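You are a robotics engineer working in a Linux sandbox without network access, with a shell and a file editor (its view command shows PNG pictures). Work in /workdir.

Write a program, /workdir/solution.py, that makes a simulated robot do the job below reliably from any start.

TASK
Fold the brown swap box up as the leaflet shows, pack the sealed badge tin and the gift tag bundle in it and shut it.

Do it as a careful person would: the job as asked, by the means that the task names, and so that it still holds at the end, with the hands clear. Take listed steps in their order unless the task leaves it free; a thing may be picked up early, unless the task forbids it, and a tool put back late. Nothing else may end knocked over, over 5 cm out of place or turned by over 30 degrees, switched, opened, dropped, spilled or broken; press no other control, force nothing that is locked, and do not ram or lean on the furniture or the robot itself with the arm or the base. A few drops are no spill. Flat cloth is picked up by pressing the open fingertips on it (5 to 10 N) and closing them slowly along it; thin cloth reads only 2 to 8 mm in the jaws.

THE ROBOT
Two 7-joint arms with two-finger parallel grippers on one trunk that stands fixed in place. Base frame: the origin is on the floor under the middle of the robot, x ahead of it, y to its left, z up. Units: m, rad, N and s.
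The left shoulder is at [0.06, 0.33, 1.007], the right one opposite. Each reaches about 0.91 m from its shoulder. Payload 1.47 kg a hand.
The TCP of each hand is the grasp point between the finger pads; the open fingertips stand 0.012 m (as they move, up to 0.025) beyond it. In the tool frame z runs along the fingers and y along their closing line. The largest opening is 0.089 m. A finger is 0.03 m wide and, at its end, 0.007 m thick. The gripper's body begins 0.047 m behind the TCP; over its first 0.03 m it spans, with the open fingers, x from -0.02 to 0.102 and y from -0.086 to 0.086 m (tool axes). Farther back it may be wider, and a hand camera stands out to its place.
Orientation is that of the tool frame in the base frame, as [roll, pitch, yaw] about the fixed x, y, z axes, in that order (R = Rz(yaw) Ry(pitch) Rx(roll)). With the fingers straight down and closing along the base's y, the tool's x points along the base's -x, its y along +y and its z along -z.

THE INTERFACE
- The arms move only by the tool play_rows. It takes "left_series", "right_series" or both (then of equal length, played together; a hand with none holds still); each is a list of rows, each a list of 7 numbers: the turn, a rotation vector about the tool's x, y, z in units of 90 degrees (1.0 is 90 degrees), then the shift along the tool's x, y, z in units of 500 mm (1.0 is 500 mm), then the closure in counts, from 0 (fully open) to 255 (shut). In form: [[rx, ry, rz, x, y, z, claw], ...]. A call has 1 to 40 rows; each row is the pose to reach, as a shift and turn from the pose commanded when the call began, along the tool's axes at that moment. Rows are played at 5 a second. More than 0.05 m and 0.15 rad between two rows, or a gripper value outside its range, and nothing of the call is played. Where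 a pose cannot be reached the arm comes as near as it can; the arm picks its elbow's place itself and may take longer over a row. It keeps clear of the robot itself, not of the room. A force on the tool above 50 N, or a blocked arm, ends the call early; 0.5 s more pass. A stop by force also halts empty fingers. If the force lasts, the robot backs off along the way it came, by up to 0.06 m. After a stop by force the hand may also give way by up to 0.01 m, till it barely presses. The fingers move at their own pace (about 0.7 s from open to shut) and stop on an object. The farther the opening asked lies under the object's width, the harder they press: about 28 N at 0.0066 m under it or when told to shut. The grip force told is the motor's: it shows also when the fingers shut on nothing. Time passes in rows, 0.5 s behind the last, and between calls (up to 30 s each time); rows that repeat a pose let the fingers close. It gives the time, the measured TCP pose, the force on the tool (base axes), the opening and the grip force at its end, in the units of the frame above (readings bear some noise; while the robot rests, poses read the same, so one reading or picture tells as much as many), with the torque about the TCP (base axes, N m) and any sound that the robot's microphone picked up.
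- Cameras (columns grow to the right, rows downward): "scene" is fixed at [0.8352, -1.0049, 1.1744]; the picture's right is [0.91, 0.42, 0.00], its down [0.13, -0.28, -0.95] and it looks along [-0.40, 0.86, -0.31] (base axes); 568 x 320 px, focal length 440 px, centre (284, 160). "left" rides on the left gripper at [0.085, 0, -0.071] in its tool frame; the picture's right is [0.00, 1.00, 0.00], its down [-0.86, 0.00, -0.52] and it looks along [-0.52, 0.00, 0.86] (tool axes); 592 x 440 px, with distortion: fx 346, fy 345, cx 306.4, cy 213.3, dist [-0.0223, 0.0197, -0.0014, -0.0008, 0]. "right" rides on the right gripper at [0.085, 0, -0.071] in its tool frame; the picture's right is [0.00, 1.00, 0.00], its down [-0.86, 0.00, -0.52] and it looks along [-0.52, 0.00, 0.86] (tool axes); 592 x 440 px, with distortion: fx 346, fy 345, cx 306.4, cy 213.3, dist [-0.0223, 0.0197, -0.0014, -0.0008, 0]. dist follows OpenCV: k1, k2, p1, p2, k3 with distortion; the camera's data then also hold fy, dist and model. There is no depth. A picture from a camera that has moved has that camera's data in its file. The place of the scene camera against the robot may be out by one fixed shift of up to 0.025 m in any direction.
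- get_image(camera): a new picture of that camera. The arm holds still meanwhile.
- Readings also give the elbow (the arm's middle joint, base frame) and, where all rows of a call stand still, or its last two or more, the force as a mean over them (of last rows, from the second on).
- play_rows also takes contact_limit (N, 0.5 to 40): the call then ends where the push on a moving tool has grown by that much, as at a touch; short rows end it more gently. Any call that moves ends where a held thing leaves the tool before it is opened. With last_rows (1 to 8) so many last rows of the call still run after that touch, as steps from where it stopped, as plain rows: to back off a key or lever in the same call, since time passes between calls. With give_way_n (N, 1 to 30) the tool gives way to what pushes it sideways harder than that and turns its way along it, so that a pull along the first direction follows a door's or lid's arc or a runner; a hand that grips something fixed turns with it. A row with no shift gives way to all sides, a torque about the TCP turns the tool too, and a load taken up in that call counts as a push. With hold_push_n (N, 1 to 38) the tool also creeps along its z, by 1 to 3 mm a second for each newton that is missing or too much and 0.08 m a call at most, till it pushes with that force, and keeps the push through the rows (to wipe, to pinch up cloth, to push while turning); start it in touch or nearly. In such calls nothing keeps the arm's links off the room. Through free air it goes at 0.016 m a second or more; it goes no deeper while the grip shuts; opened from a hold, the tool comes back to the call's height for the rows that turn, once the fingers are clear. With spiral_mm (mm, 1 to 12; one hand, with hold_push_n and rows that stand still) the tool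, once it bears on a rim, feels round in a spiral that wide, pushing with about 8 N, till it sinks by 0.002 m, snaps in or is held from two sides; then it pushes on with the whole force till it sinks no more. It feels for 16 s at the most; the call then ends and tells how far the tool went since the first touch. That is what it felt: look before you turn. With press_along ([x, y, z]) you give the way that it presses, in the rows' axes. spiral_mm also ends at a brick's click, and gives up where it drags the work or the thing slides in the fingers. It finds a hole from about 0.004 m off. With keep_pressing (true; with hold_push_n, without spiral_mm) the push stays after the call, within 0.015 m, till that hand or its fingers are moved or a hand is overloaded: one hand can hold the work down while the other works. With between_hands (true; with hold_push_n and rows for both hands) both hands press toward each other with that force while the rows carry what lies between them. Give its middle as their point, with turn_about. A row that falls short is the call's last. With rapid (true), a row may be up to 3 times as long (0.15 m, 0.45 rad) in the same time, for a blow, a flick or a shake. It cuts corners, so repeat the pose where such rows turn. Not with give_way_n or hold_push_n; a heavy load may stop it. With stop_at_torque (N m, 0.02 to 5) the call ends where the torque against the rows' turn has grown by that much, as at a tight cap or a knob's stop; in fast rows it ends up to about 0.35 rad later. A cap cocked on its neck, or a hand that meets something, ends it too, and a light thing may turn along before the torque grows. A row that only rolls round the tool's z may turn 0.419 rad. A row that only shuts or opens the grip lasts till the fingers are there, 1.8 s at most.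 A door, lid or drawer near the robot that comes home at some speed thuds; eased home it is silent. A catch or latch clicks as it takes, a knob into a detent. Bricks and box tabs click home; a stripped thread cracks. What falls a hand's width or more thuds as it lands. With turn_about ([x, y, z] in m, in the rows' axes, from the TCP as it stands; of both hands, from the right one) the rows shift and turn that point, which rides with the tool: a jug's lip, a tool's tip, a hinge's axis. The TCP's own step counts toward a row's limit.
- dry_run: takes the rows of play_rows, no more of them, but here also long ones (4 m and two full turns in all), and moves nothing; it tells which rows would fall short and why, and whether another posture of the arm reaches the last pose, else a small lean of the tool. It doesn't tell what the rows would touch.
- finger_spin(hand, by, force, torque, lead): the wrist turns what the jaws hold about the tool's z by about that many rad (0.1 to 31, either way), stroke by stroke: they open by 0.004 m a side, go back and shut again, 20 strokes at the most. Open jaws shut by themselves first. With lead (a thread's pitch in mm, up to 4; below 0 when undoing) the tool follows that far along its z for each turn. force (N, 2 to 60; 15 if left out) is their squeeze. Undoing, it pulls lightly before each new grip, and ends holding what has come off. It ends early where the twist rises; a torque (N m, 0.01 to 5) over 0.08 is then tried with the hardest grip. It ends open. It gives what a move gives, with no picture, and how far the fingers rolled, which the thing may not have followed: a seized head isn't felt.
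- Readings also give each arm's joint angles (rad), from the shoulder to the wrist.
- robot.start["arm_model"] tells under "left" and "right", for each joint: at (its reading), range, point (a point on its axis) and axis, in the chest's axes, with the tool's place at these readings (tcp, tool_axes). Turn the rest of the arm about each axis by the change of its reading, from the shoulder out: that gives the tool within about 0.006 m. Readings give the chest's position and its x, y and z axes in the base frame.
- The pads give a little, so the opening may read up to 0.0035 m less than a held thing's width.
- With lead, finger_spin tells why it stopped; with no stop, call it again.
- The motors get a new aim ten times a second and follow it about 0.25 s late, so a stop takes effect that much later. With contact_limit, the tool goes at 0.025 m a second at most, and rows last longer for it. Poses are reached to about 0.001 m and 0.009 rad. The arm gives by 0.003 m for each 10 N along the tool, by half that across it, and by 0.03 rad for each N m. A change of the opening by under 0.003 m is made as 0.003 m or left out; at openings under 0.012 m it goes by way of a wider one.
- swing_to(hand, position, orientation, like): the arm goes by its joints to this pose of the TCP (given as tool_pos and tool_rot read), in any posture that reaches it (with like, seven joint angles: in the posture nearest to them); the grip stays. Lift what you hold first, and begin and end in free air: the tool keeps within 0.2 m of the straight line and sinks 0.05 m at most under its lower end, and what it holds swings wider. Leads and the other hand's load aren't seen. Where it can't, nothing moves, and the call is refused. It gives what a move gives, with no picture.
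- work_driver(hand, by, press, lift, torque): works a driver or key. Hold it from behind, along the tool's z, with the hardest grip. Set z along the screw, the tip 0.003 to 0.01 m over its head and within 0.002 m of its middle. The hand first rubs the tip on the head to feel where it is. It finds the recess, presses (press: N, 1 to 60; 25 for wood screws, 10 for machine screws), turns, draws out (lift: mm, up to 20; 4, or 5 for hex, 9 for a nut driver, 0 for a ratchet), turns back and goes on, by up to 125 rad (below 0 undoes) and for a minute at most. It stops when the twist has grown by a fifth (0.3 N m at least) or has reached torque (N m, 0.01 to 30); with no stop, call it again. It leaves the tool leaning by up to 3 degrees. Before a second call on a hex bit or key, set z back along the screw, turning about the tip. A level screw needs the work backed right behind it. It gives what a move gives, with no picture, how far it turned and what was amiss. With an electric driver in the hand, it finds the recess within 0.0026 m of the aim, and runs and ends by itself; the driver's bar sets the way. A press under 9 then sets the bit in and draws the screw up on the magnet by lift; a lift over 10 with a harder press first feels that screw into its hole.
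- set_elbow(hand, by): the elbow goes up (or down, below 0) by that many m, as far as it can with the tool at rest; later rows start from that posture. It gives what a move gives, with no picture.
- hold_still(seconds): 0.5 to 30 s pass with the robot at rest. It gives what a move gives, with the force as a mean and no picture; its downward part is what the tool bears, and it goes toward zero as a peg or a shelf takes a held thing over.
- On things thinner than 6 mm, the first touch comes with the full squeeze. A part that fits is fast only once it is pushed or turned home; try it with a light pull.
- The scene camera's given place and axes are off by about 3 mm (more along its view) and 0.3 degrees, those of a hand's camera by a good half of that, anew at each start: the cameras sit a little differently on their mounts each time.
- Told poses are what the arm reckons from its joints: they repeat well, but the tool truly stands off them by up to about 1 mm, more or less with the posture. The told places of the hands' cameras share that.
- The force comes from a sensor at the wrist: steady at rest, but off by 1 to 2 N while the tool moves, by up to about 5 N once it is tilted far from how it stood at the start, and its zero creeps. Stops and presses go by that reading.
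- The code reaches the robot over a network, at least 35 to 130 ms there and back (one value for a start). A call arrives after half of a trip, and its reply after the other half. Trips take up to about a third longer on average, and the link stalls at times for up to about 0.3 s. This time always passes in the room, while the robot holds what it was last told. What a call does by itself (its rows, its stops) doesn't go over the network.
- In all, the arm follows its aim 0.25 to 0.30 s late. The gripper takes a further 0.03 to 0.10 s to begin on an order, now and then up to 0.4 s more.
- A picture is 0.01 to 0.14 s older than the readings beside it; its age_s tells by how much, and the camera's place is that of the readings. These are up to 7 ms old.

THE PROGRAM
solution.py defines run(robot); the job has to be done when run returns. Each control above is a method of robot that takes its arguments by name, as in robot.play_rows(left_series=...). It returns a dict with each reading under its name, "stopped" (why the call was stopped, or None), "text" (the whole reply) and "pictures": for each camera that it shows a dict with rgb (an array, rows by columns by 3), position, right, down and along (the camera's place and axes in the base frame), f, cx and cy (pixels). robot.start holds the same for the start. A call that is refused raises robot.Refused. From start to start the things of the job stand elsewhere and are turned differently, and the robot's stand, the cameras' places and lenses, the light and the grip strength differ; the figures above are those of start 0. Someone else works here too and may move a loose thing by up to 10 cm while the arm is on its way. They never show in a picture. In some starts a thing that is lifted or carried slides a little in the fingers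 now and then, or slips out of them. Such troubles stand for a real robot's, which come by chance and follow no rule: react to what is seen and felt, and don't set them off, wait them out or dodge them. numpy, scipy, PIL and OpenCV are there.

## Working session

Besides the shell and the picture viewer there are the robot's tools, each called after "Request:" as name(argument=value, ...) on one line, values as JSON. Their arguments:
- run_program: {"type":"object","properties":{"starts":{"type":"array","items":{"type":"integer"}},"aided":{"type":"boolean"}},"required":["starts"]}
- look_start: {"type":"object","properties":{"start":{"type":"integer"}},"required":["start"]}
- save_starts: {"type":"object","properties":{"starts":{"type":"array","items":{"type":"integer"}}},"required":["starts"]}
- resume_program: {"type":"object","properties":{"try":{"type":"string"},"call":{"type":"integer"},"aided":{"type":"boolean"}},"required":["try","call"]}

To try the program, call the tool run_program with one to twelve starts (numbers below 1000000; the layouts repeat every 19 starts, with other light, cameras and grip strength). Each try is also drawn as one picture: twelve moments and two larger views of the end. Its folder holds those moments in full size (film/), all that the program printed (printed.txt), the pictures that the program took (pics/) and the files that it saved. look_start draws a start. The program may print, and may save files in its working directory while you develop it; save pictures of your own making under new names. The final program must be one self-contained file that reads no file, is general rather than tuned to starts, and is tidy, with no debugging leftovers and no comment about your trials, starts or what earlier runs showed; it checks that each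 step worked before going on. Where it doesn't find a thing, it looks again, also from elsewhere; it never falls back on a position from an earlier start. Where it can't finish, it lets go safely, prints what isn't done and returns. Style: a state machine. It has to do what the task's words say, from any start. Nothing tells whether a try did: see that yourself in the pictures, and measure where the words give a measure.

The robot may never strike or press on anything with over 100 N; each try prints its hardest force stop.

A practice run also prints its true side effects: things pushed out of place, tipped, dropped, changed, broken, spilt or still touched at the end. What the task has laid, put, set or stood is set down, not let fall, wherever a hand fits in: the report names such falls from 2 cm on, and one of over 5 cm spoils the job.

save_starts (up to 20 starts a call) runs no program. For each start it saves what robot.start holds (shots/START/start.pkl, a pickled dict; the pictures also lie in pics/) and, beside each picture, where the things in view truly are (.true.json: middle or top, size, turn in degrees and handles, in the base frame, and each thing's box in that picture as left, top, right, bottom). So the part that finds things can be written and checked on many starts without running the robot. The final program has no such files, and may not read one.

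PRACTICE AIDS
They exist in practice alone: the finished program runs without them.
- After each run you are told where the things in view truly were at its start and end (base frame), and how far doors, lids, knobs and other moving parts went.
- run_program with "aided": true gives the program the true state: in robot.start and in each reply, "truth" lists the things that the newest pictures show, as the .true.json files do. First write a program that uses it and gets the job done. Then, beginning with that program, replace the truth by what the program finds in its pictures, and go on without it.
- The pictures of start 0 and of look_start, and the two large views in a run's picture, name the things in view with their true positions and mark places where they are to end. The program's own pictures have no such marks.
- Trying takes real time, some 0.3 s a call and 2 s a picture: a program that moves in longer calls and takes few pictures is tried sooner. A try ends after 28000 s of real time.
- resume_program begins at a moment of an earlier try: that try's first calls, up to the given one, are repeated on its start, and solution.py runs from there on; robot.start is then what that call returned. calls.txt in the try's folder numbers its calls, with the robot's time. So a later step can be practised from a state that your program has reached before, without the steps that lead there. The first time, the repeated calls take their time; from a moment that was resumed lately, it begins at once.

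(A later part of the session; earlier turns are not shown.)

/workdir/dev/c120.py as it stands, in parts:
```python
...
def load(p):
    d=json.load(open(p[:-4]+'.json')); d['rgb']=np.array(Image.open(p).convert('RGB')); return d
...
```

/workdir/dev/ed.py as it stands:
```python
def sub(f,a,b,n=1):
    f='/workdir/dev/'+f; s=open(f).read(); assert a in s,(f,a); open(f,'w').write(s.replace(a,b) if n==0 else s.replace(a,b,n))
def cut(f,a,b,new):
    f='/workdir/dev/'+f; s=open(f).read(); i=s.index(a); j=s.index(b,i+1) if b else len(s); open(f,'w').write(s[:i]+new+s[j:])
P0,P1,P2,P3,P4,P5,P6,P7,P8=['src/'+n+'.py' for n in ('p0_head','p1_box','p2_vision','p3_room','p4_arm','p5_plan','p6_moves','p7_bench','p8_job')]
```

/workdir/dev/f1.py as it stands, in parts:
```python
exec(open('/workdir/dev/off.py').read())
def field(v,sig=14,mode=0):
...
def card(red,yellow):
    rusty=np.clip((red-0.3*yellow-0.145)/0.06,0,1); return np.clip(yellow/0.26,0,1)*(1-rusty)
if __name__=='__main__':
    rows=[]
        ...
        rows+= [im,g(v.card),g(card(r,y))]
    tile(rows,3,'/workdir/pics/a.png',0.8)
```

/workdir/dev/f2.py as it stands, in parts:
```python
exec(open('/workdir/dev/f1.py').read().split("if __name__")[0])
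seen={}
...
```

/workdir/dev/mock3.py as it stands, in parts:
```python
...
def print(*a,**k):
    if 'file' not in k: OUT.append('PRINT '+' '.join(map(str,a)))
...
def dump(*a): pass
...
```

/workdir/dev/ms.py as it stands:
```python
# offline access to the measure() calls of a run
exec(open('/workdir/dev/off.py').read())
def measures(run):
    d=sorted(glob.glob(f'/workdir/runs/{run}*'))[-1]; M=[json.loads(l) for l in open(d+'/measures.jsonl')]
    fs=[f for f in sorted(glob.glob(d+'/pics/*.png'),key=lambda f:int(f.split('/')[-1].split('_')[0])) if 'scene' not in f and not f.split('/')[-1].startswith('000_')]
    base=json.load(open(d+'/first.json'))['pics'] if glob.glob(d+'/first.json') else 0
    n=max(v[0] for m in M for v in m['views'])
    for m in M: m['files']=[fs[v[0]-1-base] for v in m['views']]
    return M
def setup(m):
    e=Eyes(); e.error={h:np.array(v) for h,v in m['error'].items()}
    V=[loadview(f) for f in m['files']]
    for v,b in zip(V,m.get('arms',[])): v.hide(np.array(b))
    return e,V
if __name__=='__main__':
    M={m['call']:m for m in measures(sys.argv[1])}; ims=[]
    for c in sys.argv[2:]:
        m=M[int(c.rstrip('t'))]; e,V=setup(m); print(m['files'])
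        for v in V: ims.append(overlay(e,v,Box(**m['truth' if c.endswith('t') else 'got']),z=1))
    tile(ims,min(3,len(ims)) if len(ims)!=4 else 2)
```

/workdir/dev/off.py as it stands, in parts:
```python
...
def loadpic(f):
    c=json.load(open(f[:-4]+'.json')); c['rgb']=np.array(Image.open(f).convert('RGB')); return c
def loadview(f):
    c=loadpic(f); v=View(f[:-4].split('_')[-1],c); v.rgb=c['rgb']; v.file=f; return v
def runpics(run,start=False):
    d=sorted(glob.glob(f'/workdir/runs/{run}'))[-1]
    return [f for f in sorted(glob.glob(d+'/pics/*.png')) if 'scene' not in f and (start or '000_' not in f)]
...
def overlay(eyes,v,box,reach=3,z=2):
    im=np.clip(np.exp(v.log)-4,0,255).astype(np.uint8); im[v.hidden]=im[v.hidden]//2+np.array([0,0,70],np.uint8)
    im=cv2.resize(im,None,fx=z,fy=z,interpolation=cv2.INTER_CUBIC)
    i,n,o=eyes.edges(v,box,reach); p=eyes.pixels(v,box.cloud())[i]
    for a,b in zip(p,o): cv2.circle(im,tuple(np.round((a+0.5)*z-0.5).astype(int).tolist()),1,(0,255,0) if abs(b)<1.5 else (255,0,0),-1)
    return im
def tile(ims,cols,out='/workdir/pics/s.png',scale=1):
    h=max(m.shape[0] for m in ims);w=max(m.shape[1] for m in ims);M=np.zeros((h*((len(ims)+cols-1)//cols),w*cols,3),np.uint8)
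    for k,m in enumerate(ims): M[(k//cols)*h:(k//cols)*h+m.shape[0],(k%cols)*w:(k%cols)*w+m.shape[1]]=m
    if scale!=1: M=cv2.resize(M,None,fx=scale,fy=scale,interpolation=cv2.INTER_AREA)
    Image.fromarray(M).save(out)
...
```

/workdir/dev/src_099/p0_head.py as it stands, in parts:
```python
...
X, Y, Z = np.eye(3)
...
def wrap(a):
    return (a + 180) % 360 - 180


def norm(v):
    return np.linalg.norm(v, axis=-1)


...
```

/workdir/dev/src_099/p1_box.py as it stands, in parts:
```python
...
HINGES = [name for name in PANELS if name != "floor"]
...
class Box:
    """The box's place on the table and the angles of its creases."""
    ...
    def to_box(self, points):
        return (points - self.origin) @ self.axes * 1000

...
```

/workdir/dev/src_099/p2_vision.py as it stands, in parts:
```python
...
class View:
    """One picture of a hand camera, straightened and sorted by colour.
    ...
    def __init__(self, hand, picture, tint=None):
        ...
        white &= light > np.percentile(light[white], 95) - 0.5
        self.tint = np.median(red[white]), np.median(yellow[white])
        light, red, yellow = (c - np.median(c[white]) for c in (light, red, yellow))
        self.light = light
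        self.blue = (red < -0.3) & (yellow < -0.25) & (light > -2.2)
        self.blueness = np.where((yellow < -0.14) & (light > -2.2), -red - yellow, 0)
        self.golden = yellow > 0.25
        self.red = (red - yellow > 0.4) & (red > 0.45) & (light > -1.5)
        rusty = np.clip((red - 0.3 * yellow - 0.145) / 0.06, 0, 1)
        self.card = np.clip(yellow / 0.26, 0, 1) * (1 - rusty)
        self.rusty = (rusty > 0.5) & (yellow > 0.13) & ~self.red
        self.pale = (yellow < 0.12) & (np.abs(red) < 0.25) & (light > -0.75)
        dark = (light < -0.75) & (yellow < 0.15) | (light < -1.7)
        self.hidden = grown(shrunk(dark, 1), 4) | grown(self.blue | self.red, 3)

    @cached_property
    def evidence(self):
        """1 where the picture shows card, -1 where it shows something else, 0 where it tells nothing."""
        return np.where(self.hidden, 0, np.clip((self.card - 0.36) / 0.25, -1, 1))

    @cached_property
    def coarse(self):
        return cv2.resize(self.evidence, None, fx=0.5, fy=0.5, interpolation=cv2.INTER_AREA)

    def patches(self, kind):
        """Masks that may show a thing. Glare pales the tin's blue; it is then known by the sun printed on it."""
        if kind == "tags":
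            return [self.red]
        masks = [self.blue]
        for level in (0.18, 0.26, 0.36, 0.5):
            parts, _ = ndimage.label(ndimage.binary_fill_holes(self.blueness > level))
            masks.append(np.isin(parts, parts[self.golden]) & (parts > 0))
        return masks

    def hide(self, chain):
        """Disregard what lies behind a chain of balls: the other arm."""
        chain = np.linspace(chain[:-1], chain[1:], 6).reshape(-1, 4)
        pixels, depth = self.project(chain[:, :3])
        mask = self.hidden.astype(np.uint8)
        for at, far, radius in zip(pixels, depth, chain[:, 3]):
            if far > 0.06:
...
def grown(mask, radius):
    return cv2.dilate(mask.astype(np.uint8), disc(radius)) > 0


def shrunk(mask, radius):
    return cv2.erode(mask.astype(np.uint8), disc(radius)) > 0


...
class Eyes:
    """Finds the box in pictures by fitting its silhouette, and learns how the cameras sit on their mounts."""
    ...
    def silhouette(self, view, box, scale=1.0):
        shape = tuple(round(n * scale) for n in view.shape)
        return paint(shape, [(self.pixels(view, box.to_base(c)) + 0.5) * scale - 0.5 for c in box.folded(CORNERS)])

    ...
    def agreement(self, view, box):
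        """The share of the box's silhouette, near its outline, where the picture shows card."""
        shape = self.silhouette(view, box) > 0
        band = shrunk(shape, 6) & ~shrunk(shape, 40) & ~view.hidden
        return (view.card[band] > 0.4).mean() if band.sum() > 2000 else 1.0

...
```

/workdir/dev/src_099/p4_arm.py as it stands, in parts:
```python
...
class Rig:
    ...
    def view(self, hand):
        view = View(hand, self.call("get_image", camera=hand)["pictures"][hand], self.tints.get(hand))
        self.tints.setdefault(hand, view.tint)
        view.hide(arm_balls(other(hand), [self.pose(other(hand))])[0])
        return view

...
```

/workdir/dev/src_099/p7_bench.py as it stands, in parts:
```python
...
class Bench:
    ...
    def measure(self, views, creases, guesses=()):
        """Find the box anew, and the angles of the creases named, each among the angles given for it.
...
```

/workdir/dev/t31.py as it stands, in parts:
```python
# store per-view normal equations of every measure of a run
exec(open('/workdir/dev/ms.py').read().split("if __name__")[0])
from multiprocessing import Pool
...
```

```bash
cd /workdir/dev; cat > f3.py <<'P'
exec(open('/workdir/dev/f1.py').read().split("if __name__")[0])
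exec(open('/workdir/dev/ms.py').read().split("if __name__")[0].replace("exec(open('/workdir/dev/off.py').read())",''))
def tints(run):
    fs=runpics(run); o={}
    for f in fs[:4]:
        h=f[:-4].split('_')[-1]
        if h not in o: o[h]=loadview(f).tint
    return o
def setup(m,T):
    e=Eyes(); e.error={h:np.array(v) for h,v in m['error'].items()}; V=[]
    for f,b in zip(m['files'],m['arms']):
        c=loadpic(f); h=f[:-4].split('_')[-1]; v=View(h,c,T[h]); v.rgb=c['rgb']; v.file=f; v.hide(np.array(b)); V.append(v)
    return e,V
if __name__=='__main__':
    run=sys.argv[1]; M={m['call']:m for m in measures(run)}; T=tints(run); rows=[]
    g=lambda a: np.repeat((np.clip(a,0,1)*255).astype(np.uint8)[...,None],3,2)
    for c in sys.argv[2:]:
        m=M[int(c)]; e,V=setup(m,T)
        for v in V:
            tab,r,y,F=field(v); rows+=[overlay(e,v,Box(**m['truth']),z=1),g(v.card),g(card(r,y))]
    tile(rows,3,'/workdir/pics/a.png',0.75)
P
python3 f3.py 100_start120 267 379 734
```

```text
(no output)
```

View /workdir/pics/a.png

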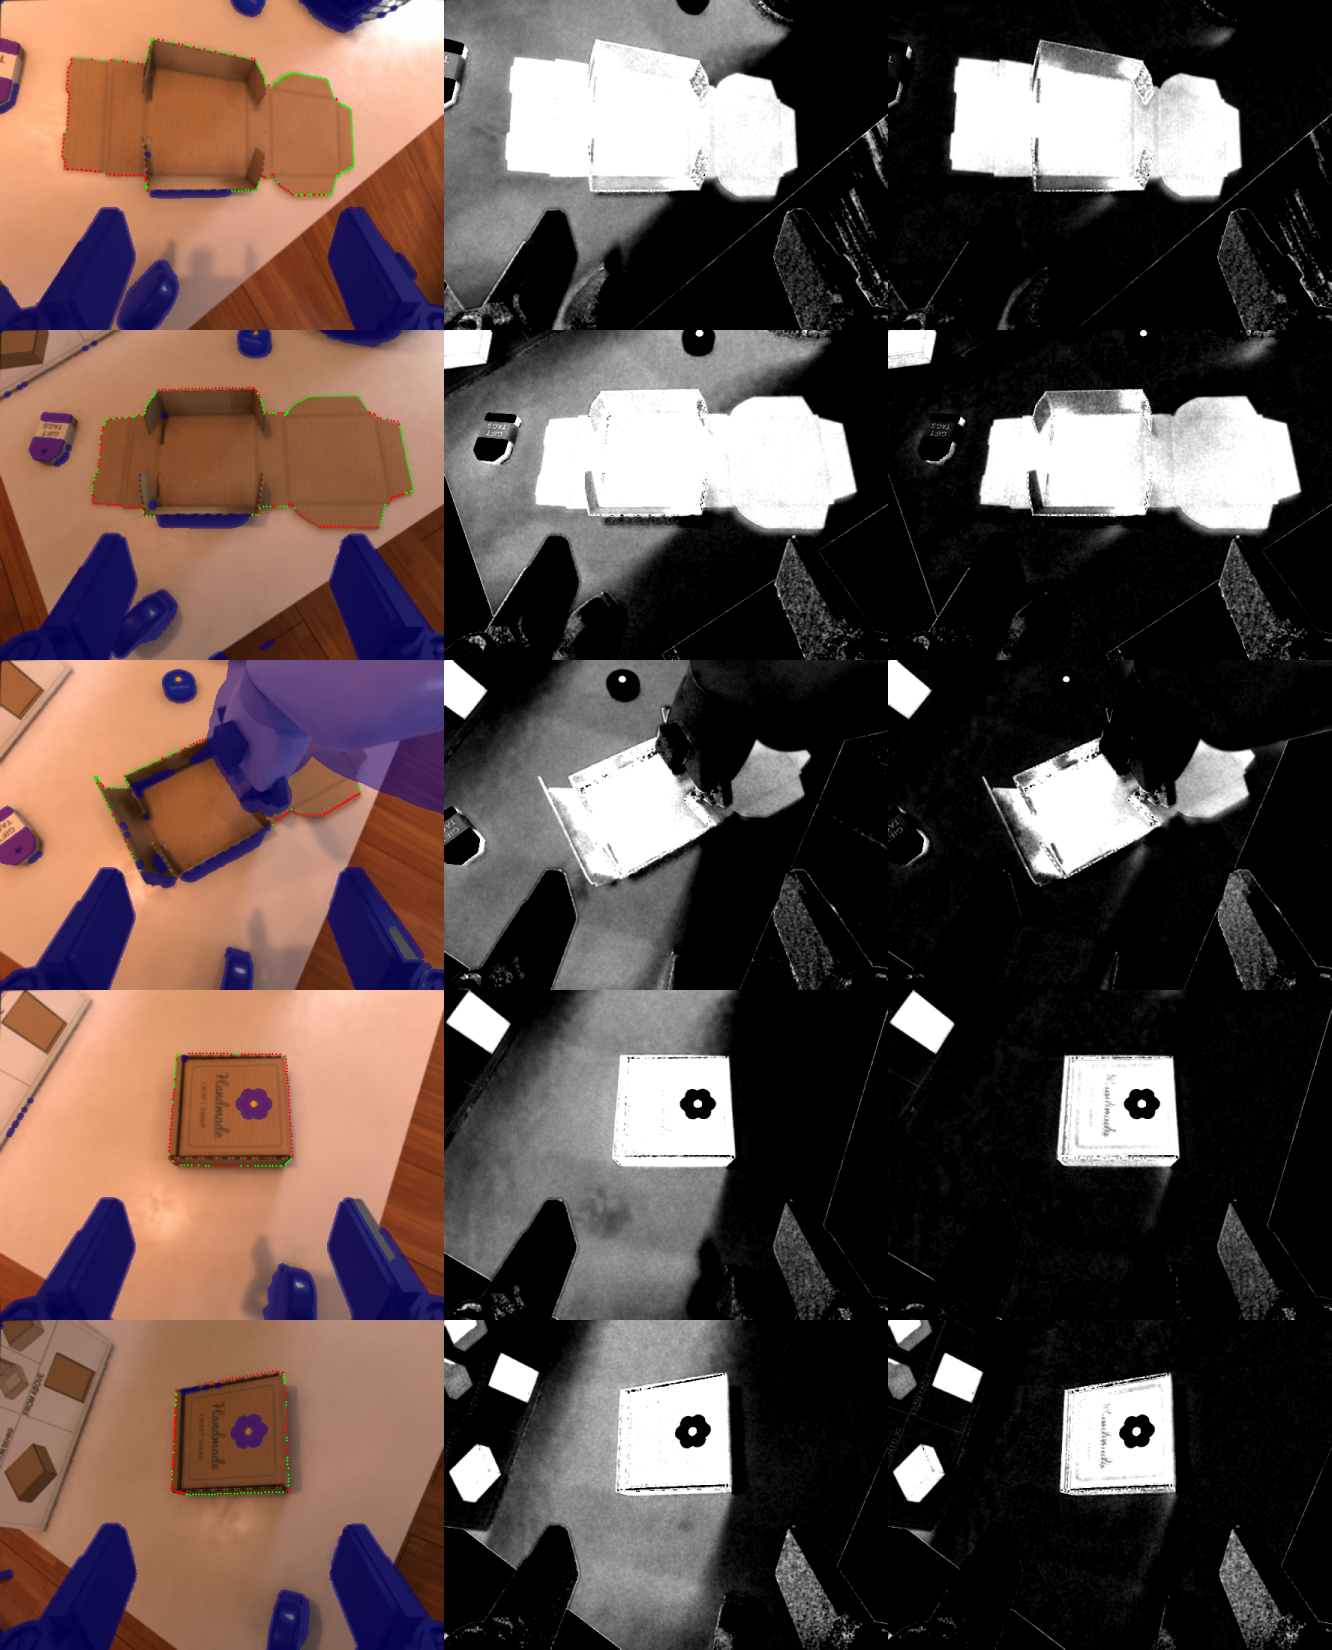

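```bash
cd /workdir/dev; python3 - <<'P'
exec(open('ed.py').read())
cut(P2,'''        rusty = np.clip((red - 0.3 * yellow''','''    @cached_property
    def evidence''','''        dark = (light < -0.75) & (yellow < 0.15) | (light < -1.7)
        self.hidden = grown(shrunk(dark, 1), 4) | grown(self.blue | self.red, 3)
        red, yellow = self.evened(red, yellow)
        rusty = np.clip((red - 0.3 * yellow - 0.145) / 0.06, 0, 1)
        self.card = np.clip(yellow / 0.26, 0, 1) * (1 - rusty)
        self.rusty = (rusty > 0.5) & (yellow > 0.13) & ~self.red
        self.pale = (yellow < 0.12) & (np.abs(red) < 0.25) & (light > -0.75)

    def evened(self, red, yellow):
        """The colours against those of the bare table nearby, since lamp and daylight tint it unevenly."""
        r, g, b = cv2.split(cv2.GaussianBlur(self.log, (0, 0), 1))
        slope = np.maximum(np.hypot(*np.gradient(g)), np.hypot(*np.gradient(r - b)))
        pale = (self.light > -0.6) & (yellow < 0.22) & (np.abs(red) < 0.2)
        parts, _ = ndimage.label(shrunk(pale & (slope < max(0.012, 3 * np.median(slope[pale]))), 4))
        size, white = (np.bincount(parts.ravel(), mask.ravel())
                       for mask in (parts > 0, (self.light > -0.15) & (yellow < 0.05)))
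        table = ((size > 400) & (white > size / 10))[parts]
        self.table = table

        def nearby(image):
            small = cv2.resize(image * table, None, fx=0.25, fy=0.25, interpolation=cv2.INTER_AREA)
            blurred = cv2.GaussianBlur(small, (0, 0), 3.5) + 0.03 * cv2.GaussianBlur(small, (0, 0), 14)
            return cv2.resize(blurred, self.shape[::-1])

        weight = nearby(np.ones_like(red)) + 0.002
        return red - nearby(red) / weight, yellow - nearby(yellow) / weight

''')
P
sed -n 22,62p src/p2_vision.py
cat > f4.py <<'P'
import os
exec(open('/workdir/dev/f3.py').read().rsplit("if __name__",1)[0])
O=type(sys)('O'); exec(''.join(open(f).read() for f in sorted(glob.glob('/workdir/dev/src_099/p*.py'))),O.__dict__)
R=[]
runs=[d.split('/')[-1] for p in ('095','098','100','090') for d in sorted(glob.glob(f'/workdir/runs/{p}_*'))][int(sys.argv[1])::2]
for run in runs:
    try: M=measures(run); T=tints(run)
    except Exception as x: print('skip',run,x); continue
    for m in M:
        if not m['truth']: continue
        e,V=setup(m,T); tb=Box(**m['truth'])
        for v,a in zip(V,m['arms']):
            o=O.View(v.hand,loadpic(v.file),T[v.hand]); o.hide(np.array(a))
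            s=e.silhouette(v,tb)>0; ins=shrunk(s,3)&~shrunk(s,16)&~v.hidden; out=grown(s,25)&~grown(s,4)&~v.hidden
            R.append((run,m['call'],v.file,*[(w.evidence[ins]<0).mean() for w in (o,v)],*[(w.evidence[out]>0).mean() for w in (o,v)],(v.table&shrunk(s,3)&~v.hidden).sum()/s.sum()))
pickle.dump(R,open(f'f4_{sys.argv[1]}.pkl','wb'))
P
export OMP_NUM_THREADS=1; time (python3 f4.py 0 & python3 f4.py 1; wait)
cat > f5.py <<'P'
import pickle,numpy as np
R=pickle.load(open('f4_0.pkl','rb'))+pickle.load(open('f4_1.pkl','rb')); A=np.array([r[3:] for r in R]); print(len(R))
for k,n in enumerate(('miss old','miss new','false old','false new','contam')): print(n,np.round(A[:,k].mean(),4),np.round(np.percentile(A[:,k],[50,90,99,100]),3))
for name,d in (('miss worse',A[:,1]-A[:,0]),('false worse',A[:,3]-A[:,2]),('contam',A[:,4])):
    print(name)
    for i in np.argsort(-d)[:6]: print('  ',R[i][0],R[i][1],R[i][2].split('/')[-1],np.round(A[i],3))
P
python3 f5.py
```

```text
        light, red, yellow = self.log[..., 1], -np.diff(self.log)[..., 0], -np.diff(self.log)[..., 1]
        (usual_red, usual_yellow), reach = (tint, 0.08) if tint else ((0.29, 0.19), 0.17)
        white = (np.abs(red - usual_red) < reach) & (np.abs(yellow - usual_yellow) < reach) & (light > 3.6)
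        if white.sum() < 800:
            raise Trouble("the picture shows no table")
        white &= light > np.percentile(light[white], 95) - 0.5
        self.tint = np.median(red[white]), np.median(yellow[white])
        light, red, yellow = (c - np.median(c[white]) for c in (light, red, yellow))
        self.light = light
        self.blue = (red < -0.3) & (yellow < -0.25) & (light > -2.2)
        self.blueness = np.where((yellow < -0.14) & (light > -2.2), -red - yellow, 0)
        self.golden = yellow > 0.25
        self.red = (red - yellow > 0.4) & (red > 0.45) & (light > -1.5)
        dark = (light < -0.75) & (yellow < 0.15) | (light < -1.7)
        self.hidden = grown(shrunk(dark, 1), 4) | grown(self.blue | self.red, 3)
        red, yellow = self.evened(red, yellow)
        rusty = np.clip((red - 0.3 * yellow - 0.145) / 0.06, 0, 1)
        self.card = np.clip(yellow / 0.26, 0, 1) * (1 - rusty)
        self.rusty = (rusty > 0.5) & (yellow > 0.13) & ~self.red
        self.pale = (yellow < 0.12) & (np.abs(red) < 0.25) & (light > -0.75)

    def evened(self, red, yellow):
        """The colours against those of the bare table nearby, since lamp and daylight tint it unevenly."""
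        r, g, b = cv2.split(cv2.GaussianBlur(self.log, (0, 0), 1))
        slope = np.maximum(np.hypot(*np.gradient(g)), np.hypot(*np.gradient(r - b)))
        pale = (self.light > -0.6) & (yellow < 0.22) & (np.abs(red) < 0.2)
        parts, _ = ndimage.label(shrunk(pale & (slope < max(0.012, 3 * np.median(slope[pale]))), 4))
        size, white = (np.bincount(parts.ravel(), mask.ravel())
                       for mask in (parts > 0, (self.light > -0.15) & (yellow < 0.05)))
        table = ((size > 400) & (white > size / 10))[parts]
        self.table = table

        def nearby(image):
            small = cv2.resize(image * table, None, fx=0.25, fy=0.25, interpolation=cv2.INTER_AREA)
            blurred = cv2.GaussianBlur(small, (0, 0), 3.5) + 0.03 * cv2.GaussianBlur(small, (0, 0), 14)
            return cv2.resize(blurred, self.shape[::-1])

        weight = nearby(np.ones_like(red)) + 0.002
        return red - nearby(red) / weight, yellow - nearby(yellow) / weight

    @cached_property
skip 090_start25 list index out of range
skip 090_start35 list index out of range
skip 090_start49 list index out of range
skip 090_start51 list index out of range
skip 090_start53 list index out of range
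skip 090_start23 list index out of range
skip 090_start28 list index out of range
skip 090_start36 list index out of range
skip 090_start50 list index out of range
skip 090_start52 list index out of range
1064
miss old 0.0122 [0.001 0.024 0.195 0.309]
miss new 0.0231 [0.002 0.064 0.265 0.362]
false old 0.0426 [0.001 0.067 0.662 0.706]
false new 0.003 [0.001 0.008 0.047 0.116]
contam 0.0 [0. 0. 0. 0.]
miss worse
   100_start120 650 707_left.png [0.064 0.323 0.016 0.    0.   ]
   100_start120 695 756_left.png [0.043 0.283 0.037 0.    0.   ]
   095_start35 188 225_left.png [0.024 0.252 0.    0.    0.   ]
   100_start120 203 237_left.png [0.    0.224 0.637 0.011 0.   ]
   100_start120 555 607_left.png [0.015 0.236 0.052 0.    0.   ]
   100_start120 512 563_left.png [0.    0.219 0.19  0.    0.   ]
false worse
   098_start108 517 573_left.png [0.004 0.006 0.006 0.014 0.   ]
   098_start108 500 555_left.png [0.002 0.003 0.012 0.019 0.   ]
   098_start101 37 048_left.png [0.001 0.001 0.01  0.017 0.   ]
   098_start108 489 544_left.png [0.005 0.006 0.007 0.013 0.   ]
   098_start108 528 584_left.png [0.001 0.003 0.008 0.013 0.   ]
   095_start28 228 270_right.png [0.001 0.001 0.    0.004 0.   ]
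contam
   095_start25 38 047_left.png [0.    0.    0.007 0.005 0.   ]
   095_start25 38 051_right.png [0.    0.    0.001 0.002 0.   ]
   095_start25 48 064_right.png [0.    0.    0.002 0.002 0.   ]
   095_start25 64 084_right.png [0.    0.    0.002 0.002 0.   ]
   095_start25 81 100_left.png [0.    0.    0.004 0.003 0.   ]
   095_start25 81 104_right.png [0.    0.    0.001 0.002 0.   ]
real	1m13.940s
user	2m19.180s
sys	0m3.652s
```

```bash
cd /workdir/dev; cat > f6.py <<'P'
exec(open('/workdir/dev/f3.py').read().rsplit("if __name__",1)[0])
rng=np.random.default_rng(0); R=[]
def near(v,image):
    small=cv2.resize(image*v.table,None,fx=.25,fy=.25,interpolation=cv2.INTER_AREA)
    return cv2.resize(cv2.GaussianBlur(small,(0,0),3.5)+0.03*cv2.GaussianBlur(small,(0,0),14),v.shape[::-1])
runs=[d.split('/')[-1] for p in ('095','098','100') for d in sorted(glob.glob(f'/workdir/runs/{p}_*'))][int(sys.argv[1])::2]
for run in runs:
    M=measures(run); T=tints(run)
    for m in M:
        if not m['truth']: continue
        e,V=setup(m,T); tb=Box(**m['truth'])
        for v in V:
            s=e.silhouette(v,tb)>0; ins=shrunk(s,3)&~shrunk(s,16)&~v.hidden; out=grown(s,16)&~grown(s,3)&~v.hidden
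            r,y=-np.diff(v.log)[...,0]-v.tint[0],-np.diff(v.log)[...,1]-v.tint[1]; w=near(v,np.ones_like(r))+0.002
            F=np.stack([r,y,v.light]+[c-near(v,c)/w for c in (r,y,v.light)],-1)
            R.append((run,m['call'],v.file,F[ins][rng.integers(0,ins.sum(),800)].astype(np.float16),F[out][rng.integers(0,out.sum(),800)].astype(np.float16)))
pickle.dump(R,open(f'f6_{sys.argv[1]}.pkl','wb'))
P
export OMP_NUM_THREADS=1; (python3 f6.py 0 & python3 f6.py 1; wait)
cat > f7.py <<'P'
import pickle,numpy as np,cv2
from PIL import Image
R=pickle.load(open('f6_0.pkl','rb'))+pickle.load(open('f6_1.pkl','rb'))
I=np.array([r[3] for r in R],np.float32); O=np.array([r[4] for r in R],np.float32)
def rate(name,f):
    a=(~f(I)).mean(1); b=f(O).mean(1); print(f'{name:34s} miss {a.mean():.4f} {np.round(np.percentile(a,[90,99,100]),2)} false {b.mean():.4f} {np.round(np.percentile(b,[90,99,100]),2)}')
def card(r,y): return np.clip(y/0.26,0,1)*(1-np.clip((r-0.3*y-0.145)/0.06,0,1))
rate('old',lambda F:card(F[...,0],F[...,1])>0.36)
for t in (0.36,0.3,0.25,0.2): rate(f'local {t}',lambda F:card(F[...,3],F[...,4])>t)
for k in (0.03,0.06,0.1):
    for t in (0.36,0.3,0.42): rate(f'local-{k}light {t}',lambda F:np.clip((F[...,4]-k*np.clip(F[...,5],-1.2,0))/0.26,0,1)*(1-np.clip((F[...,3]-0.3*F[...,4]-0.145)/0.06,0,1))>t)
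ims=[]
for (a,ra),(b,rb) in (((4,(-.3,.6)),(5,(-2,.4))),((4,(-.3,.6)),(3,(-.3,.6)))):
    H=[np.histogram2d(X[...,b].ravel(),X[...,a].ravel(),180,[rb,ra])[0] for X in (I,O)]
    im=np.stack([np.log1p(H[0]),np.log1p(H[1]),0*H[0]],-1); im=(np.clip(im/6,0,1)*255).astype(np.uint8)[::-1]
    im=cv2.resize(im,None,fx=3,fy=3,interpolation=cv2.INTER_NEAREST); im[:,180,2]=255; im[:,240,2]=255; ims.append(im)
Image.fromarray(np.hstack(ims)).save('/workdir/pics/a.png')
P
python3 f7.py
```

```text
old                                miss 0.0119 [0.02 0.2  0.33] false 0.0441 [0.09 0.67 0.72]
local 0.36                         miss 0.0229 [0.06 0.26 0.37] false 0.0043 [0.01 0.07 0.16]
local 0.3                          miss 0.0168 [0.04 0.22 0.34] false 0.0060 [0.01 0.1  0.18]
local 0.25                         miss 0.0127 [0.03 0.21 0.33] false 0.0082 [0.02 0.12 0.19]
local 0.2                          miss 0.0095 [0.02 0.2  0.3 ] false 0.0117 [0.03 0.15 0.21]
local-0.03light 0.36               miss 0.0178 [0.04 0.24 0.36] false 0.0050 [0.01 0.07 0.16]
local-0.03light 0.3                miss 0.0128 [0.03 0.22 0.34] false 0.0069 [0.02 0.1  0.18]
local-0.03light 0.42               miss 0.0242 [0.07 0.26 0.38] false 0.0036 [0.01 0.05 0.14]
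local-0.06light 0.36               miss 0.0141 [0.04 0.23 0.35] false 0.0058 [0.01 0.08 0.17]
local-0.06light 0.3                miss 0.0107 [0.02 0.21 0.32] false 0.0079 [0.02 0.1  0.18]
local-0.06light 0.42               miss 0.0193 [0.05 0.25 0.37] false 0.0043 [0.01 0.06 0.14]
local-0.1light 0.36                miss 0.0119 [0.03 0.22 0.31] false 0.0070 [0.02 0.08 0.18]
local-0.1light 0.3                 miss 0.0091 [0.02 0.2  0.3 ] false 0.0099 [0.02 0.11 0.2 ]
local-0.1light 0.42                miss 0.0153 [0.04 0.25 0.35] false 0.0052 [0.01 0.07 0.16]
```

```bash
cd /workdir/dev; python3 - <<'P'
exec(open('ed.py').read())
sub(P2,"np.clip((self.card - 0.36) / 0.25, -1, 1)","np.clip((self.card - 0.27) / 0.2, -1, 1)")
sub(P2,"(view.card[band] > 0.4).mean()","(view.card[band] > 0.3).mean()")
sub(P2,"        self.table = table\n","")
P
cat > f8.py <<'P'
# f8.py SRCDIR OUT [part/of] : replay the recorded measurements
exec(open('/workdir/dev/f3.py').read().rsplit("if __name__",1)[0])
O=type(sys)('O'); exec(''.join(open(f).read() for f in sorted(glob.glob(f'/workdir/dev/{sys.argv[1]}/p*.py'))),O.__dict__)
a,b=map(int,(sys.argv[3] if len(sys.argv)>3 else '0/1').split('/'))
class B(O.Bench):
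    def __init__(s): s.eyes=O.Eyes()
old=O.Eyes.fit; fits=[]
def fit(s,*a): r=old(s,*a); fits.append(r); return r
O.Eyes.fit=fit
R={}
for run in [d.split('/')[-1] for p in ('100','095','098') for d in sorted(glob.glob(f'/workdir/runs/{p}_*'))][a::b]:
    M=measures(run); T=tints(run)
    for m in M:
        if not m['truth']: continue
        V=[]
        for f,arm in zip(m['files'],m['arms']):
            h=f[:-4].split('_')[-1]; v=O.View(h,loadpic(f),T[h]); v.hide(np.array(arm)); V.append(v)
        j=B(); j.eyes.error={h:np.array(v) for h,v in m['error'].items()}; j.eyes.doubt=j.eyes.doubt/6; j.fixed=set(m['fixed']); j.box=O.Box(**m['prior']); fits.clear()
        try: j.measure(V,{k:np.array(v) for k,v in m['creases'].items()},m['guesses']); match=[f.match for f in fits if f.box is j.box][0]
        except O.Trouble: match=-max(f.match for f in fits)
        R[run,m['call']]=(match,j.box.state,m['truth'],list(m['creases']),[j.eyes.agreement(v,O.Box(**m['truth'])) for v in V])
    pickle.dump(R,open(sys.argv[2],'wb'))
P
cat > f9.py <<'P'
exec(open('/workdir/dev/off.py').read())
for name in sys.argv[1:]:
    R={}
    for f in glob.glob(name+'*.pkl'): R.update(pickle.load(open(f,'rb')))
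    rows=[];bad=[]
    for k,(match,got,tr,cr,ag) in sorted(R.items()):
        t=Box(**tr); e=norm(t.to_box(Box(**got).origin)[:2]); y=abs(wrap(got['yaw']-tr['yaw'])); A={n:got[n]-tr[n] for n in HINGES}
        rows.append((match,e,y,np.mean(np.abs(list(A.values()))),min(ag)))
        w={n:round(a) for n,a in A.items() if abs(a)>(12 if n in cr else 20)}
        if match<0 or w or e>4: bad.append(f'{k[0][:3]}/{k[0][9:]}@{k[1]} m{match:.2f} e{e:.1f} {w or ""}')
    A=np.array(rows); print('==',name,len(A))
    print(' match',np.round(np.percentile(abs(A[:,0]),[0,1,5,50]),3),'pos',np.round(np.percentile(A[:,1],[50,90,99,100]),2),'yaw',np.round(np.percentile(A[:,2],[50,90,99,100]),2),'ang',np.round(np.percentile(A[:,3],[50,90,99]),2),'agree',np.round(np.percentile(A[:,4],[0,1,5]),2))
    print(' ',len(bad),'; '.join(bad).replace("'",''))
P
export OMP_NUM_THREADS=1; time (python3 f8.py src_099 ro.pkl & python3 f8.py src rn.pkl; wait); python3 f9.py ro rn
```

```text
Still running in the background as job /tmp/bash_jobs.1000/3ce7aff51ae7 (pid 7376).
```

```bash
cat /tmp/bash_jobs.1000/3ce7aff51ae7/stdout /tmp/bash_jobs.1000/3ce7aff51ae7/stderr
```

```text
== ro 672
 match [0.456 0.568 0.849 0.986] pos [1.38 2.57 3.74 9.58] yaw [0.2  0.47 0.69 1.03] ang [1.17 2.15 4.94] agree [0.83 0.84 0.95]
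  34 095/25@305 m0.95 e3.0 {inner: 36}; 095/25@312 m0.92 e3.0 {inner: 35}; 095/25@439 m0.99 e4.1 ; 095/40@328 m1.00 e0.5 {rim: 26, inner: -23}; 095/40@346 m0.99 e0.3 {rim: 26, inner: -24}; 095/40@354 m1.00 e0.6 {rim: 26, inner: -23}; 095/40@530 m0.97 e1.9 {wing-: 14}; 095/40@622 m0.99 e0.7 {wing-: 21}; 095/40@645 m0.99 e0.7 {wing-: 23}; 095/40@667 m0.99 e0.5 {wing-: 25}; 095/40@682 m0.98 e0.6 {wing-: 26}; 095/40@706 m0.98 e1.0 {wing-: 26}; 098/108@500 m0.75 e1.1 {front: -15, rim: 22, side+: 20}; 098/108@510 m0.98 e1.2 {rim: 22}; 098/108@517 m0.98 e1.6 {rim: 22}; 098/108@828 m0.98 e1.1 {flap: -13}; 098/80@394 m0.76 e9.6 ; 098/97@595 m0.92 e1.8 {flap: 43}; 100/120@184 m-0.61 e8.3 ; 100/120@234 m0.77 e2.6 {front ear-: -81, front ear+: -83}; 100/120@267 m0.82 e2.4 {back ear-: -77}; 100/120@277 m0.85 e2.7 {back ear-: -77}; 100/120@294 m0.82 e2.7 {back ear-: -80}; 100/120@361 m0.73 e1.9 {inner: -25}; 100/120@379 m-0.46 e4.1 ; 100/120@406 m-0.52 e2.8 ; 100/120@734 m-0.59 e1.2 ; 100/120@739 m-0.56 e1.2 ; 100/120@744 m-0.57 e1.2 ; 100/120@749 m-0.55 e1.2 ; 100/120@755 m-0.56 e1.2 ; 100/120@760 m-0.53 e1.2 ; 100/120@765 m-0.56 e1.2 ; 100/120@770 m-0.61 e1.2 
== rn 672
 match [0.715 0.782 0.881 0.985] pos [1.4  2.45 3.51 4.56] yaw [0.19 0.45 0.66 1.11] ang [1.18 2.14 4.74] agree [0.66 0.83 0.94]
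  20 095/25@305 m0.95 e3.0 {inner: 36}; 095/25@312 m0.93 e2.9 {inner: 35}; 095/25@439 m0.98 e4.6 ; 095/25@482 m0.98 e4.3 ; 095/40@328 m1.00 e0.5 {rim: 26, inner: -23}; 095/40@346 m1.00 e0.3 {rim: 26, inner: -24}; 095/40@354 m1.00 e0.4 {rim: 26, inner: -23}; 095/40@530 m0.97 e2.0 {wing-: 14}; 095/40@622 m0.99 e0.8 {wing-: 21}; 095/40@645 m0.99 e0.8 {wing-: 23}; 095/40@667 m0.99 e0.6 {wing-: 25}; 095/40@682 m0.98 e0.7 {wing-: 26}; 095/40@706 m0.98 e1.0 {wing-: 26}; 098/108@500 m0.78 e2.0 {rim: 22, side+: 20}; 098/108@510 m0.99 e1.1 {rim: 22}; 098/108@517 m0.99 e1.7 {rim: 22}; 098/108@828 m0.98 e1.1 {flap: -13}; 098/112@592 m0.96 e2.4 {wing-: 15}; 100/120@277 m0.86 e2.5 {back ear-: -77}; 100/120@480 m0.84 e4.2 

real	11m16.792s
user	21m48.633s
sys	0m6.070s
```

```bash
cd /workdir/dev; python3 - <<'P'
exec(open('ed.py').read())
cut(P2,'''        size, white = (np.bincount''','''        table = ((size''','''        bright = (self.light > -0.15) & (yellow < 0.05 + 0.6 * np.maximum(self.light, 0))
        size, white = (np.bincount(parts.ravel(), mask.ravel()) for mask in (parts > 0, bright))
''')
P
cat > f10.py <<'P'
exec(open('/workdir/dev/f3.py').read().rsplit("if __name__",1)[0])
O=type(sys)('O'); exec(''.join(open(f).read() for f in sorted(glob.glob('/workdir/dev/src_099/p*.py'))),O.__dict__)
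R=[]
for run in [d.split('/')[-1] for p in ('099','097','096') for d in sorted(glob.glob(f'/workdir/runs/{p}_*'))][int(sys.argv[1])::2]:
    T=tints(run)
    for f in runpics(run):
        h=f[:-4].split('_')[-1]; c=loadpic(f)
        try: v=View(h,c,T[h]); o=O.View(h,c,T[h])
        except Trouble: print('no table',f); continue
        R.append((f,T[h],((o.evidence>0.5)&(v.evidence<-0.5)).mean(),((o.evidence<-0.5)&(v.evidence>0.5)).mean()))
pickle.dump(R,open(f'f10_{sys.argv[1]}.pkl','wb'))
P
export OMP_NUM_THREADS=1; (python3 f10.py 0 & python3 f10.py 1; wait)
cat > f11.py <<'P'
exec(open('/workdir/dev/f3.py').read().rsplit("if __name__",1)[0])
O=type(sys)('O'); exec(''.join(open(f).read() for f in sorted(glob.glob('/workdir/dev/src_099/p*.py'))),O.__dict__)
R=pickle.load(open('f10_0.pkl','rb'))+pickle.load(open('f10_1.pkl','rb')); print(len(R)); ims=[]
g=lambda a: np.repeat((np.clip(a/2+.5,0,1)*255).astype(np.uint8)[...,None],3,2)
for k,n in ((2,7),(3,3)):
    seen=set()
    for r in sorted(R,key=lambda r:-r[k]):
        run=r[0].split('/')[3]
        if run in seen: continue
        seen.add(run); print(r[0][14:],round(r[2],3),round(r[3],3)); h=r[0][:-4].split('_')[-1]; c=loadpic(r[0])
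        ims+=[c['rgb'],g(O.View(h,c,r[1]).evidence),g(View(h,c,r[1]).evidence)]
        if len(seen)>=n: break
tile(ims,6,'/workdir/pics/a.png',0.45)
P
python3 f11.py
```

```text
2718
099_start120/pics/108_right.png 0.142 0.0
096_start58/pics/551_right.png 0.034 0.0
096_start64/pics/322_right.png 0.029 0.001
096_start59/pics/318_left.png 0.012 0.009
099_start121/pics/334_right.png 0.011 0.001
097_start78/pics/278_right.png 0.01 0.0
097_start67/pics/476_right.png 0.009 0.001
097_start74/pics/438_right.png 0.001 0.014
099_start123/pics/637_right.png 0.001 0.013
099_start118/pics/434_right.png 0.002 0.012
```

Request:
save_starts(starts=[200,201,202,203,204,205,206,207,208,209,210,211,212,213,214,215,216,217,218,219])

```text
shots/200: start.pkl, pics/000_scene.true.json, pics/000_right.true.json, pics/000_left.true.json
shots/201: start.pkl, pics/000_scene.true.json, pics/000_right.true.json, pics/000_left.true.json
shots/202: start.pkl, pics/000_scene.true.json, pics/000_right.true.json, pics/000_left.true.json
shots/203: start.pkl, pics/000_scene.true.json, pics/000_right.true.json, pics/000_left.true.json
shots/204: start.pkl, pics/000_scene.true.json, pics/000_right.true.json, pics/000_left.true.json
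shots/205: start.pkl, pics/000_scene.true.json, pics/000_right.true.json, pics/000_left.true.json
shots/206: start.pkl, pics/000_scene.true.json, pics/000_right.true.json, pics/000_left.true.json
shots/207: start.pkl, pics/000_scene.true.json, pics/000_right.true.json, pics/000_left.true.json
shots/208: start.pkl, pics/000_scene.true.json, pics/000_right.true.json, pics/000_left.true.json
shots/209: start.pkl, pics/000_scene.true.json, pics/000_right.true.json, pics/000_left.true.json
shots/210: start.pkl, pics/000_scene.true.json, pics/000_right.true.json, pics/000_left.true.json
shots/211: start.pkl, pics/000_scene.true.json, pics/000_right.true.json, pics/000_left.true.json
shots/212: start.pkl, pics/000_scene.true.json, pics/000_right.true.json, pics/000_left.true.json
shots/213: start.pkl, pics/000_scene.true.json, pics/000_right.true.json, pics/000_left.true.json
shots/214: start.pkl, pics/000_scene.true.json, pics/000_right.true.json, pics/000_left.true.json
shots/215: start.pkl, pics/000_scene.true.json, pics/000_right.true.json, pics/000_left.true.json
shots/216: start.pkl, pics/000_scene.true.json, pics/000_right.true.json, pics/000_left.true.json
shots/217: start.pkl, pics/000_scene.true.json, pics/000_right.true.json, pics/000_left.true.json
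shots/218: start.pkl, pics/000_scene.true.json, pics/000_right.true.json, pics/000_left.true.json
shots/219: start.pkl, pics/000_scene.true.json, pics/000_right.true.json, pics/000_left.true.json
```

View /workdir/pics/a.png

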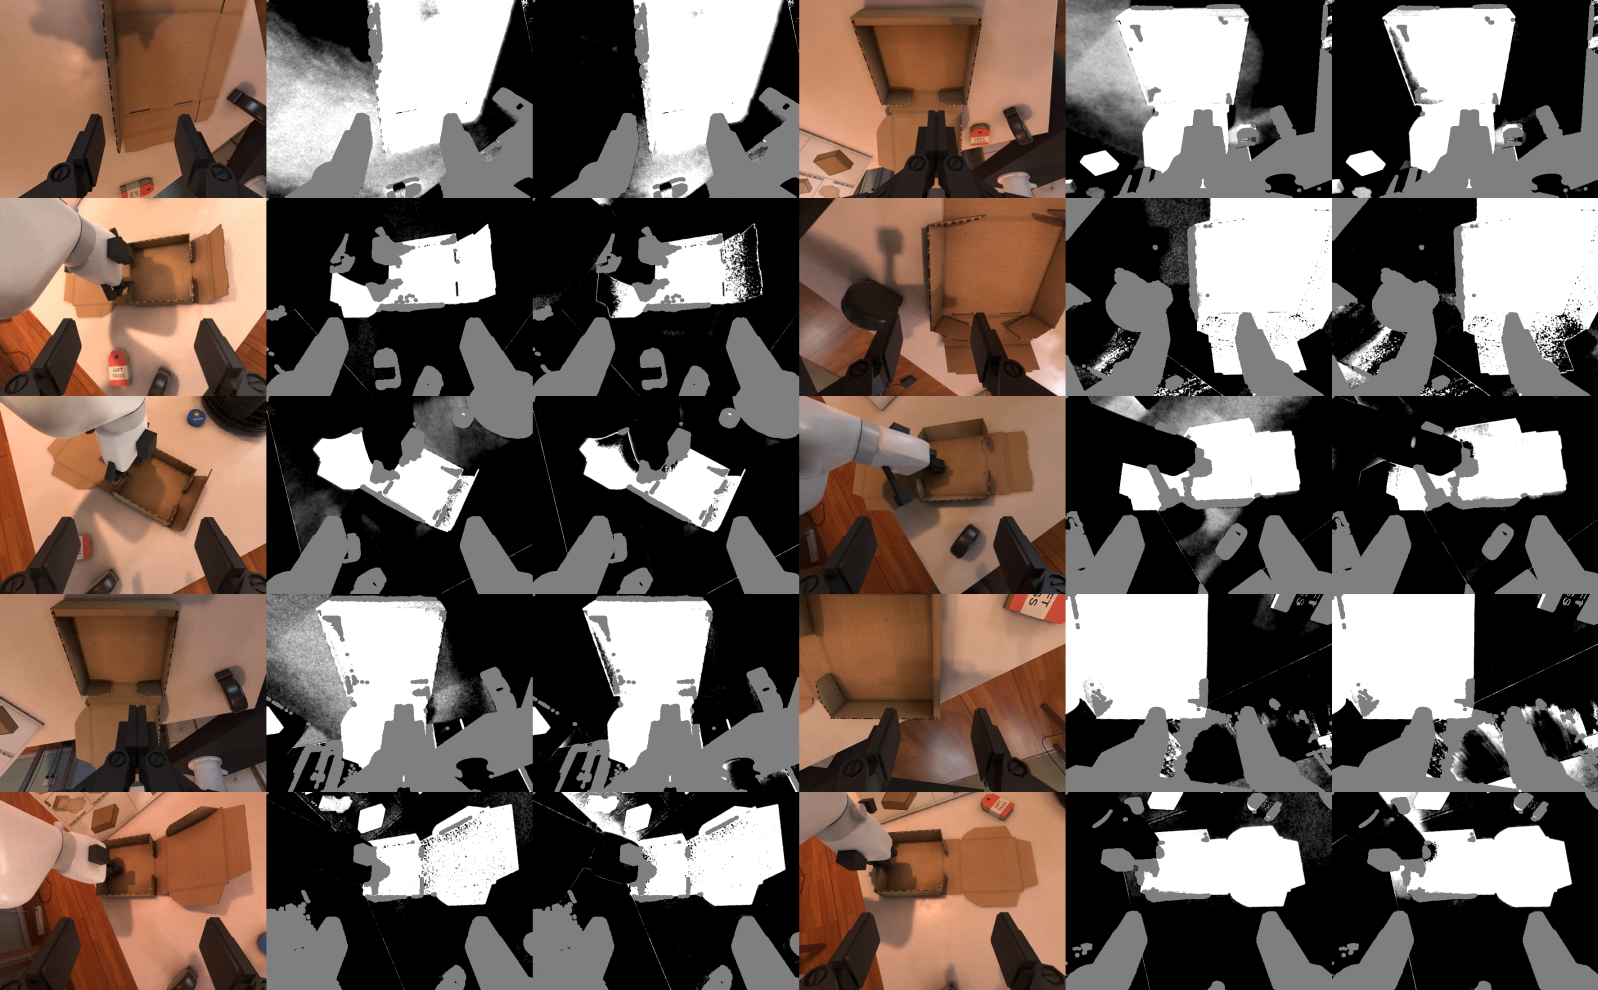

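Request:
save_starts(starts=[220,221,222,223,224,225,226,227,228,229,230,231,232,233,234,235,236,237,238,239])

```text
shots/220: start.pkl, pics/000_scene.true.json, pics/000_right.true.json, pics/000_left.true.json
shots/221: start.pkl, pics/000_scene.true.json, pics/000_right.true.json, pics/000_left.true.json
shots/222: start.pkl, pics/000_scene.true.json, pics/000_right.true.json, pics/000_left.true.json
shots/223: start.pkl, pics/000_scene.true.json, pics/000_right.true.json, pics/000_left.true.json
shots/224: start.pkl, pics/000_scene.true.json, pics/000_right.true.json, pics/000_left.true.json
shots/225: start.pkl, pics/000_scene.true.json, pics/000_right.true.json, pics/000_left.true.json
shots/226: start.pkl, pics/000_scene.true.json, pics/000_right.true.json, pics/000_left.true.json
shots/227: start.pkl, pics/000_scene.true.json, pics/000_right.true.json, pics/000_left.true.json
shots/228: start.pkl, pics/000_scene.true.json, pics/000_right.true.json, pics/000_left.true.json
shots/229: start.pkl, pics/000_scene.true.json, pics/000_right.true.json, pics/000_left.true.json
shots/230: start.pkl, pics/000_scene.true.json, pics/000_right.true.json, pics/000_left.true.json
shots/231: start.pkl, pics/000_scene.true.json, pics/000_right.true.json, pics/000_left.true.json
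shots/232: start.pkl, pics/000_scene.true.json, pics/000_right.true.json, pics/000_left.true.json
shots/233: start.pkl, pics/000_scene.true.json, pics/000_right.true.json, pics/000_left.true.json
shots/234: start.pkl, pics/000_scene.true.json, pics/000_right.true.json, pics/000_left.true.json
shots/235: start.pkl, pics/000_scene.true.json, pics/000_right.true.json, pics/000_left.true.json
shots/236: start.pkl, pics/000_scene.true.json, pics/000_right.true.json, pics/000_left.true.json
shots/237: start.pkl, pics/000_scene.true.json, pics/000_right.true.json, pics/000_left.true.json
shots/238: start.pkl, pics/000_scene.true.json, pics/000_right.true.json, pics/000_left.true.json
shots/239: start.pkl, pics/000_scene.true.json, pics/000_right.true.json, pics/000_left.true.json
```

Request:
save_starts(starts=[240,241,242,243,244,245,246,247,248,249,250,251,252,253,254,255,256,257,258,259])

```text
shots/240: start.pkl, pics/000_scene.true.json, pics/000_right.true.json, pics/000_left.true.json
shots/241: start.pkl, pics/000_scene.true.json, pics/000_right.true.json, pics/000_left.true.json
shots/242: start.pkl, pics/000_scene.true.json, pics/000_right.true.json, pics/000_left.true.json
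shots/243: start.pkl, pics/000_scene.true.json, pics/000_right.true.json, pics/000_left.true.json
shots/244: start.pkl, pics/000_scene.true.json, pics/000_right.true.json, pics/000_left.true.json
shots/245: start.pkl, pics/000_scene.true.json, pics/000_right.true.json, pics/000_left.true.json
shots/246: start.pkl, pics/000_scene.true.json, pics/000_right.true.json, pics/000_left.true.json
shots/247: start.pkl, pics/000_scene.true.json, pics/000_right.true.json, pics/000_left.true.json
shots/248: start.pkl, pics/000_scene.true.json, pics/000_right.true.json, pics/000_left.true.json
shots/249: start.pkl, pics/000_scene.true.json, pics/000_right.true.json, pics/000_left.true.json
shots/250: start.pkl, pics/000_scene.true.json, pics/000_right.true.json, pics/000_left.true.json
shots/251: start.pkl, pics/000_scene.true.json, pics/000_right.true.json, pics/000_left.true.json
shots/252: start.pkl, pics/000_scene.true.json, pics/000_right.true.json, pics/000_left.true.json
shots/253: start.pkl, pics/000_scene.true.json, pics/000_right.true.json, pics/000_left.true.json
shots/254: start.pkl, pics/000_scene.true.json, pics/000_right.true.json, pics/000_left.true.json
shots/255: start.pkl, pics/000_scene.true.json, pics/000_right.true.json, pics/000_left.true.json
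shots/256: start.pkl, pics/000_scene.true.json, pics/000_right.true.json, pics/000_left.true.json
shots/257: start.pkl, pics/000_scene.true.json, pics/000_right.true.json, pics/000_left.true.json
shots/258: start.pkl, pics/000_scene.true.json, pics/000_right.true.json, pics/000_left.true.json
shots/259: start.pkl, pics/000_scene.true.json, pics/000_right.true.json, pics/000_left.true.json
```

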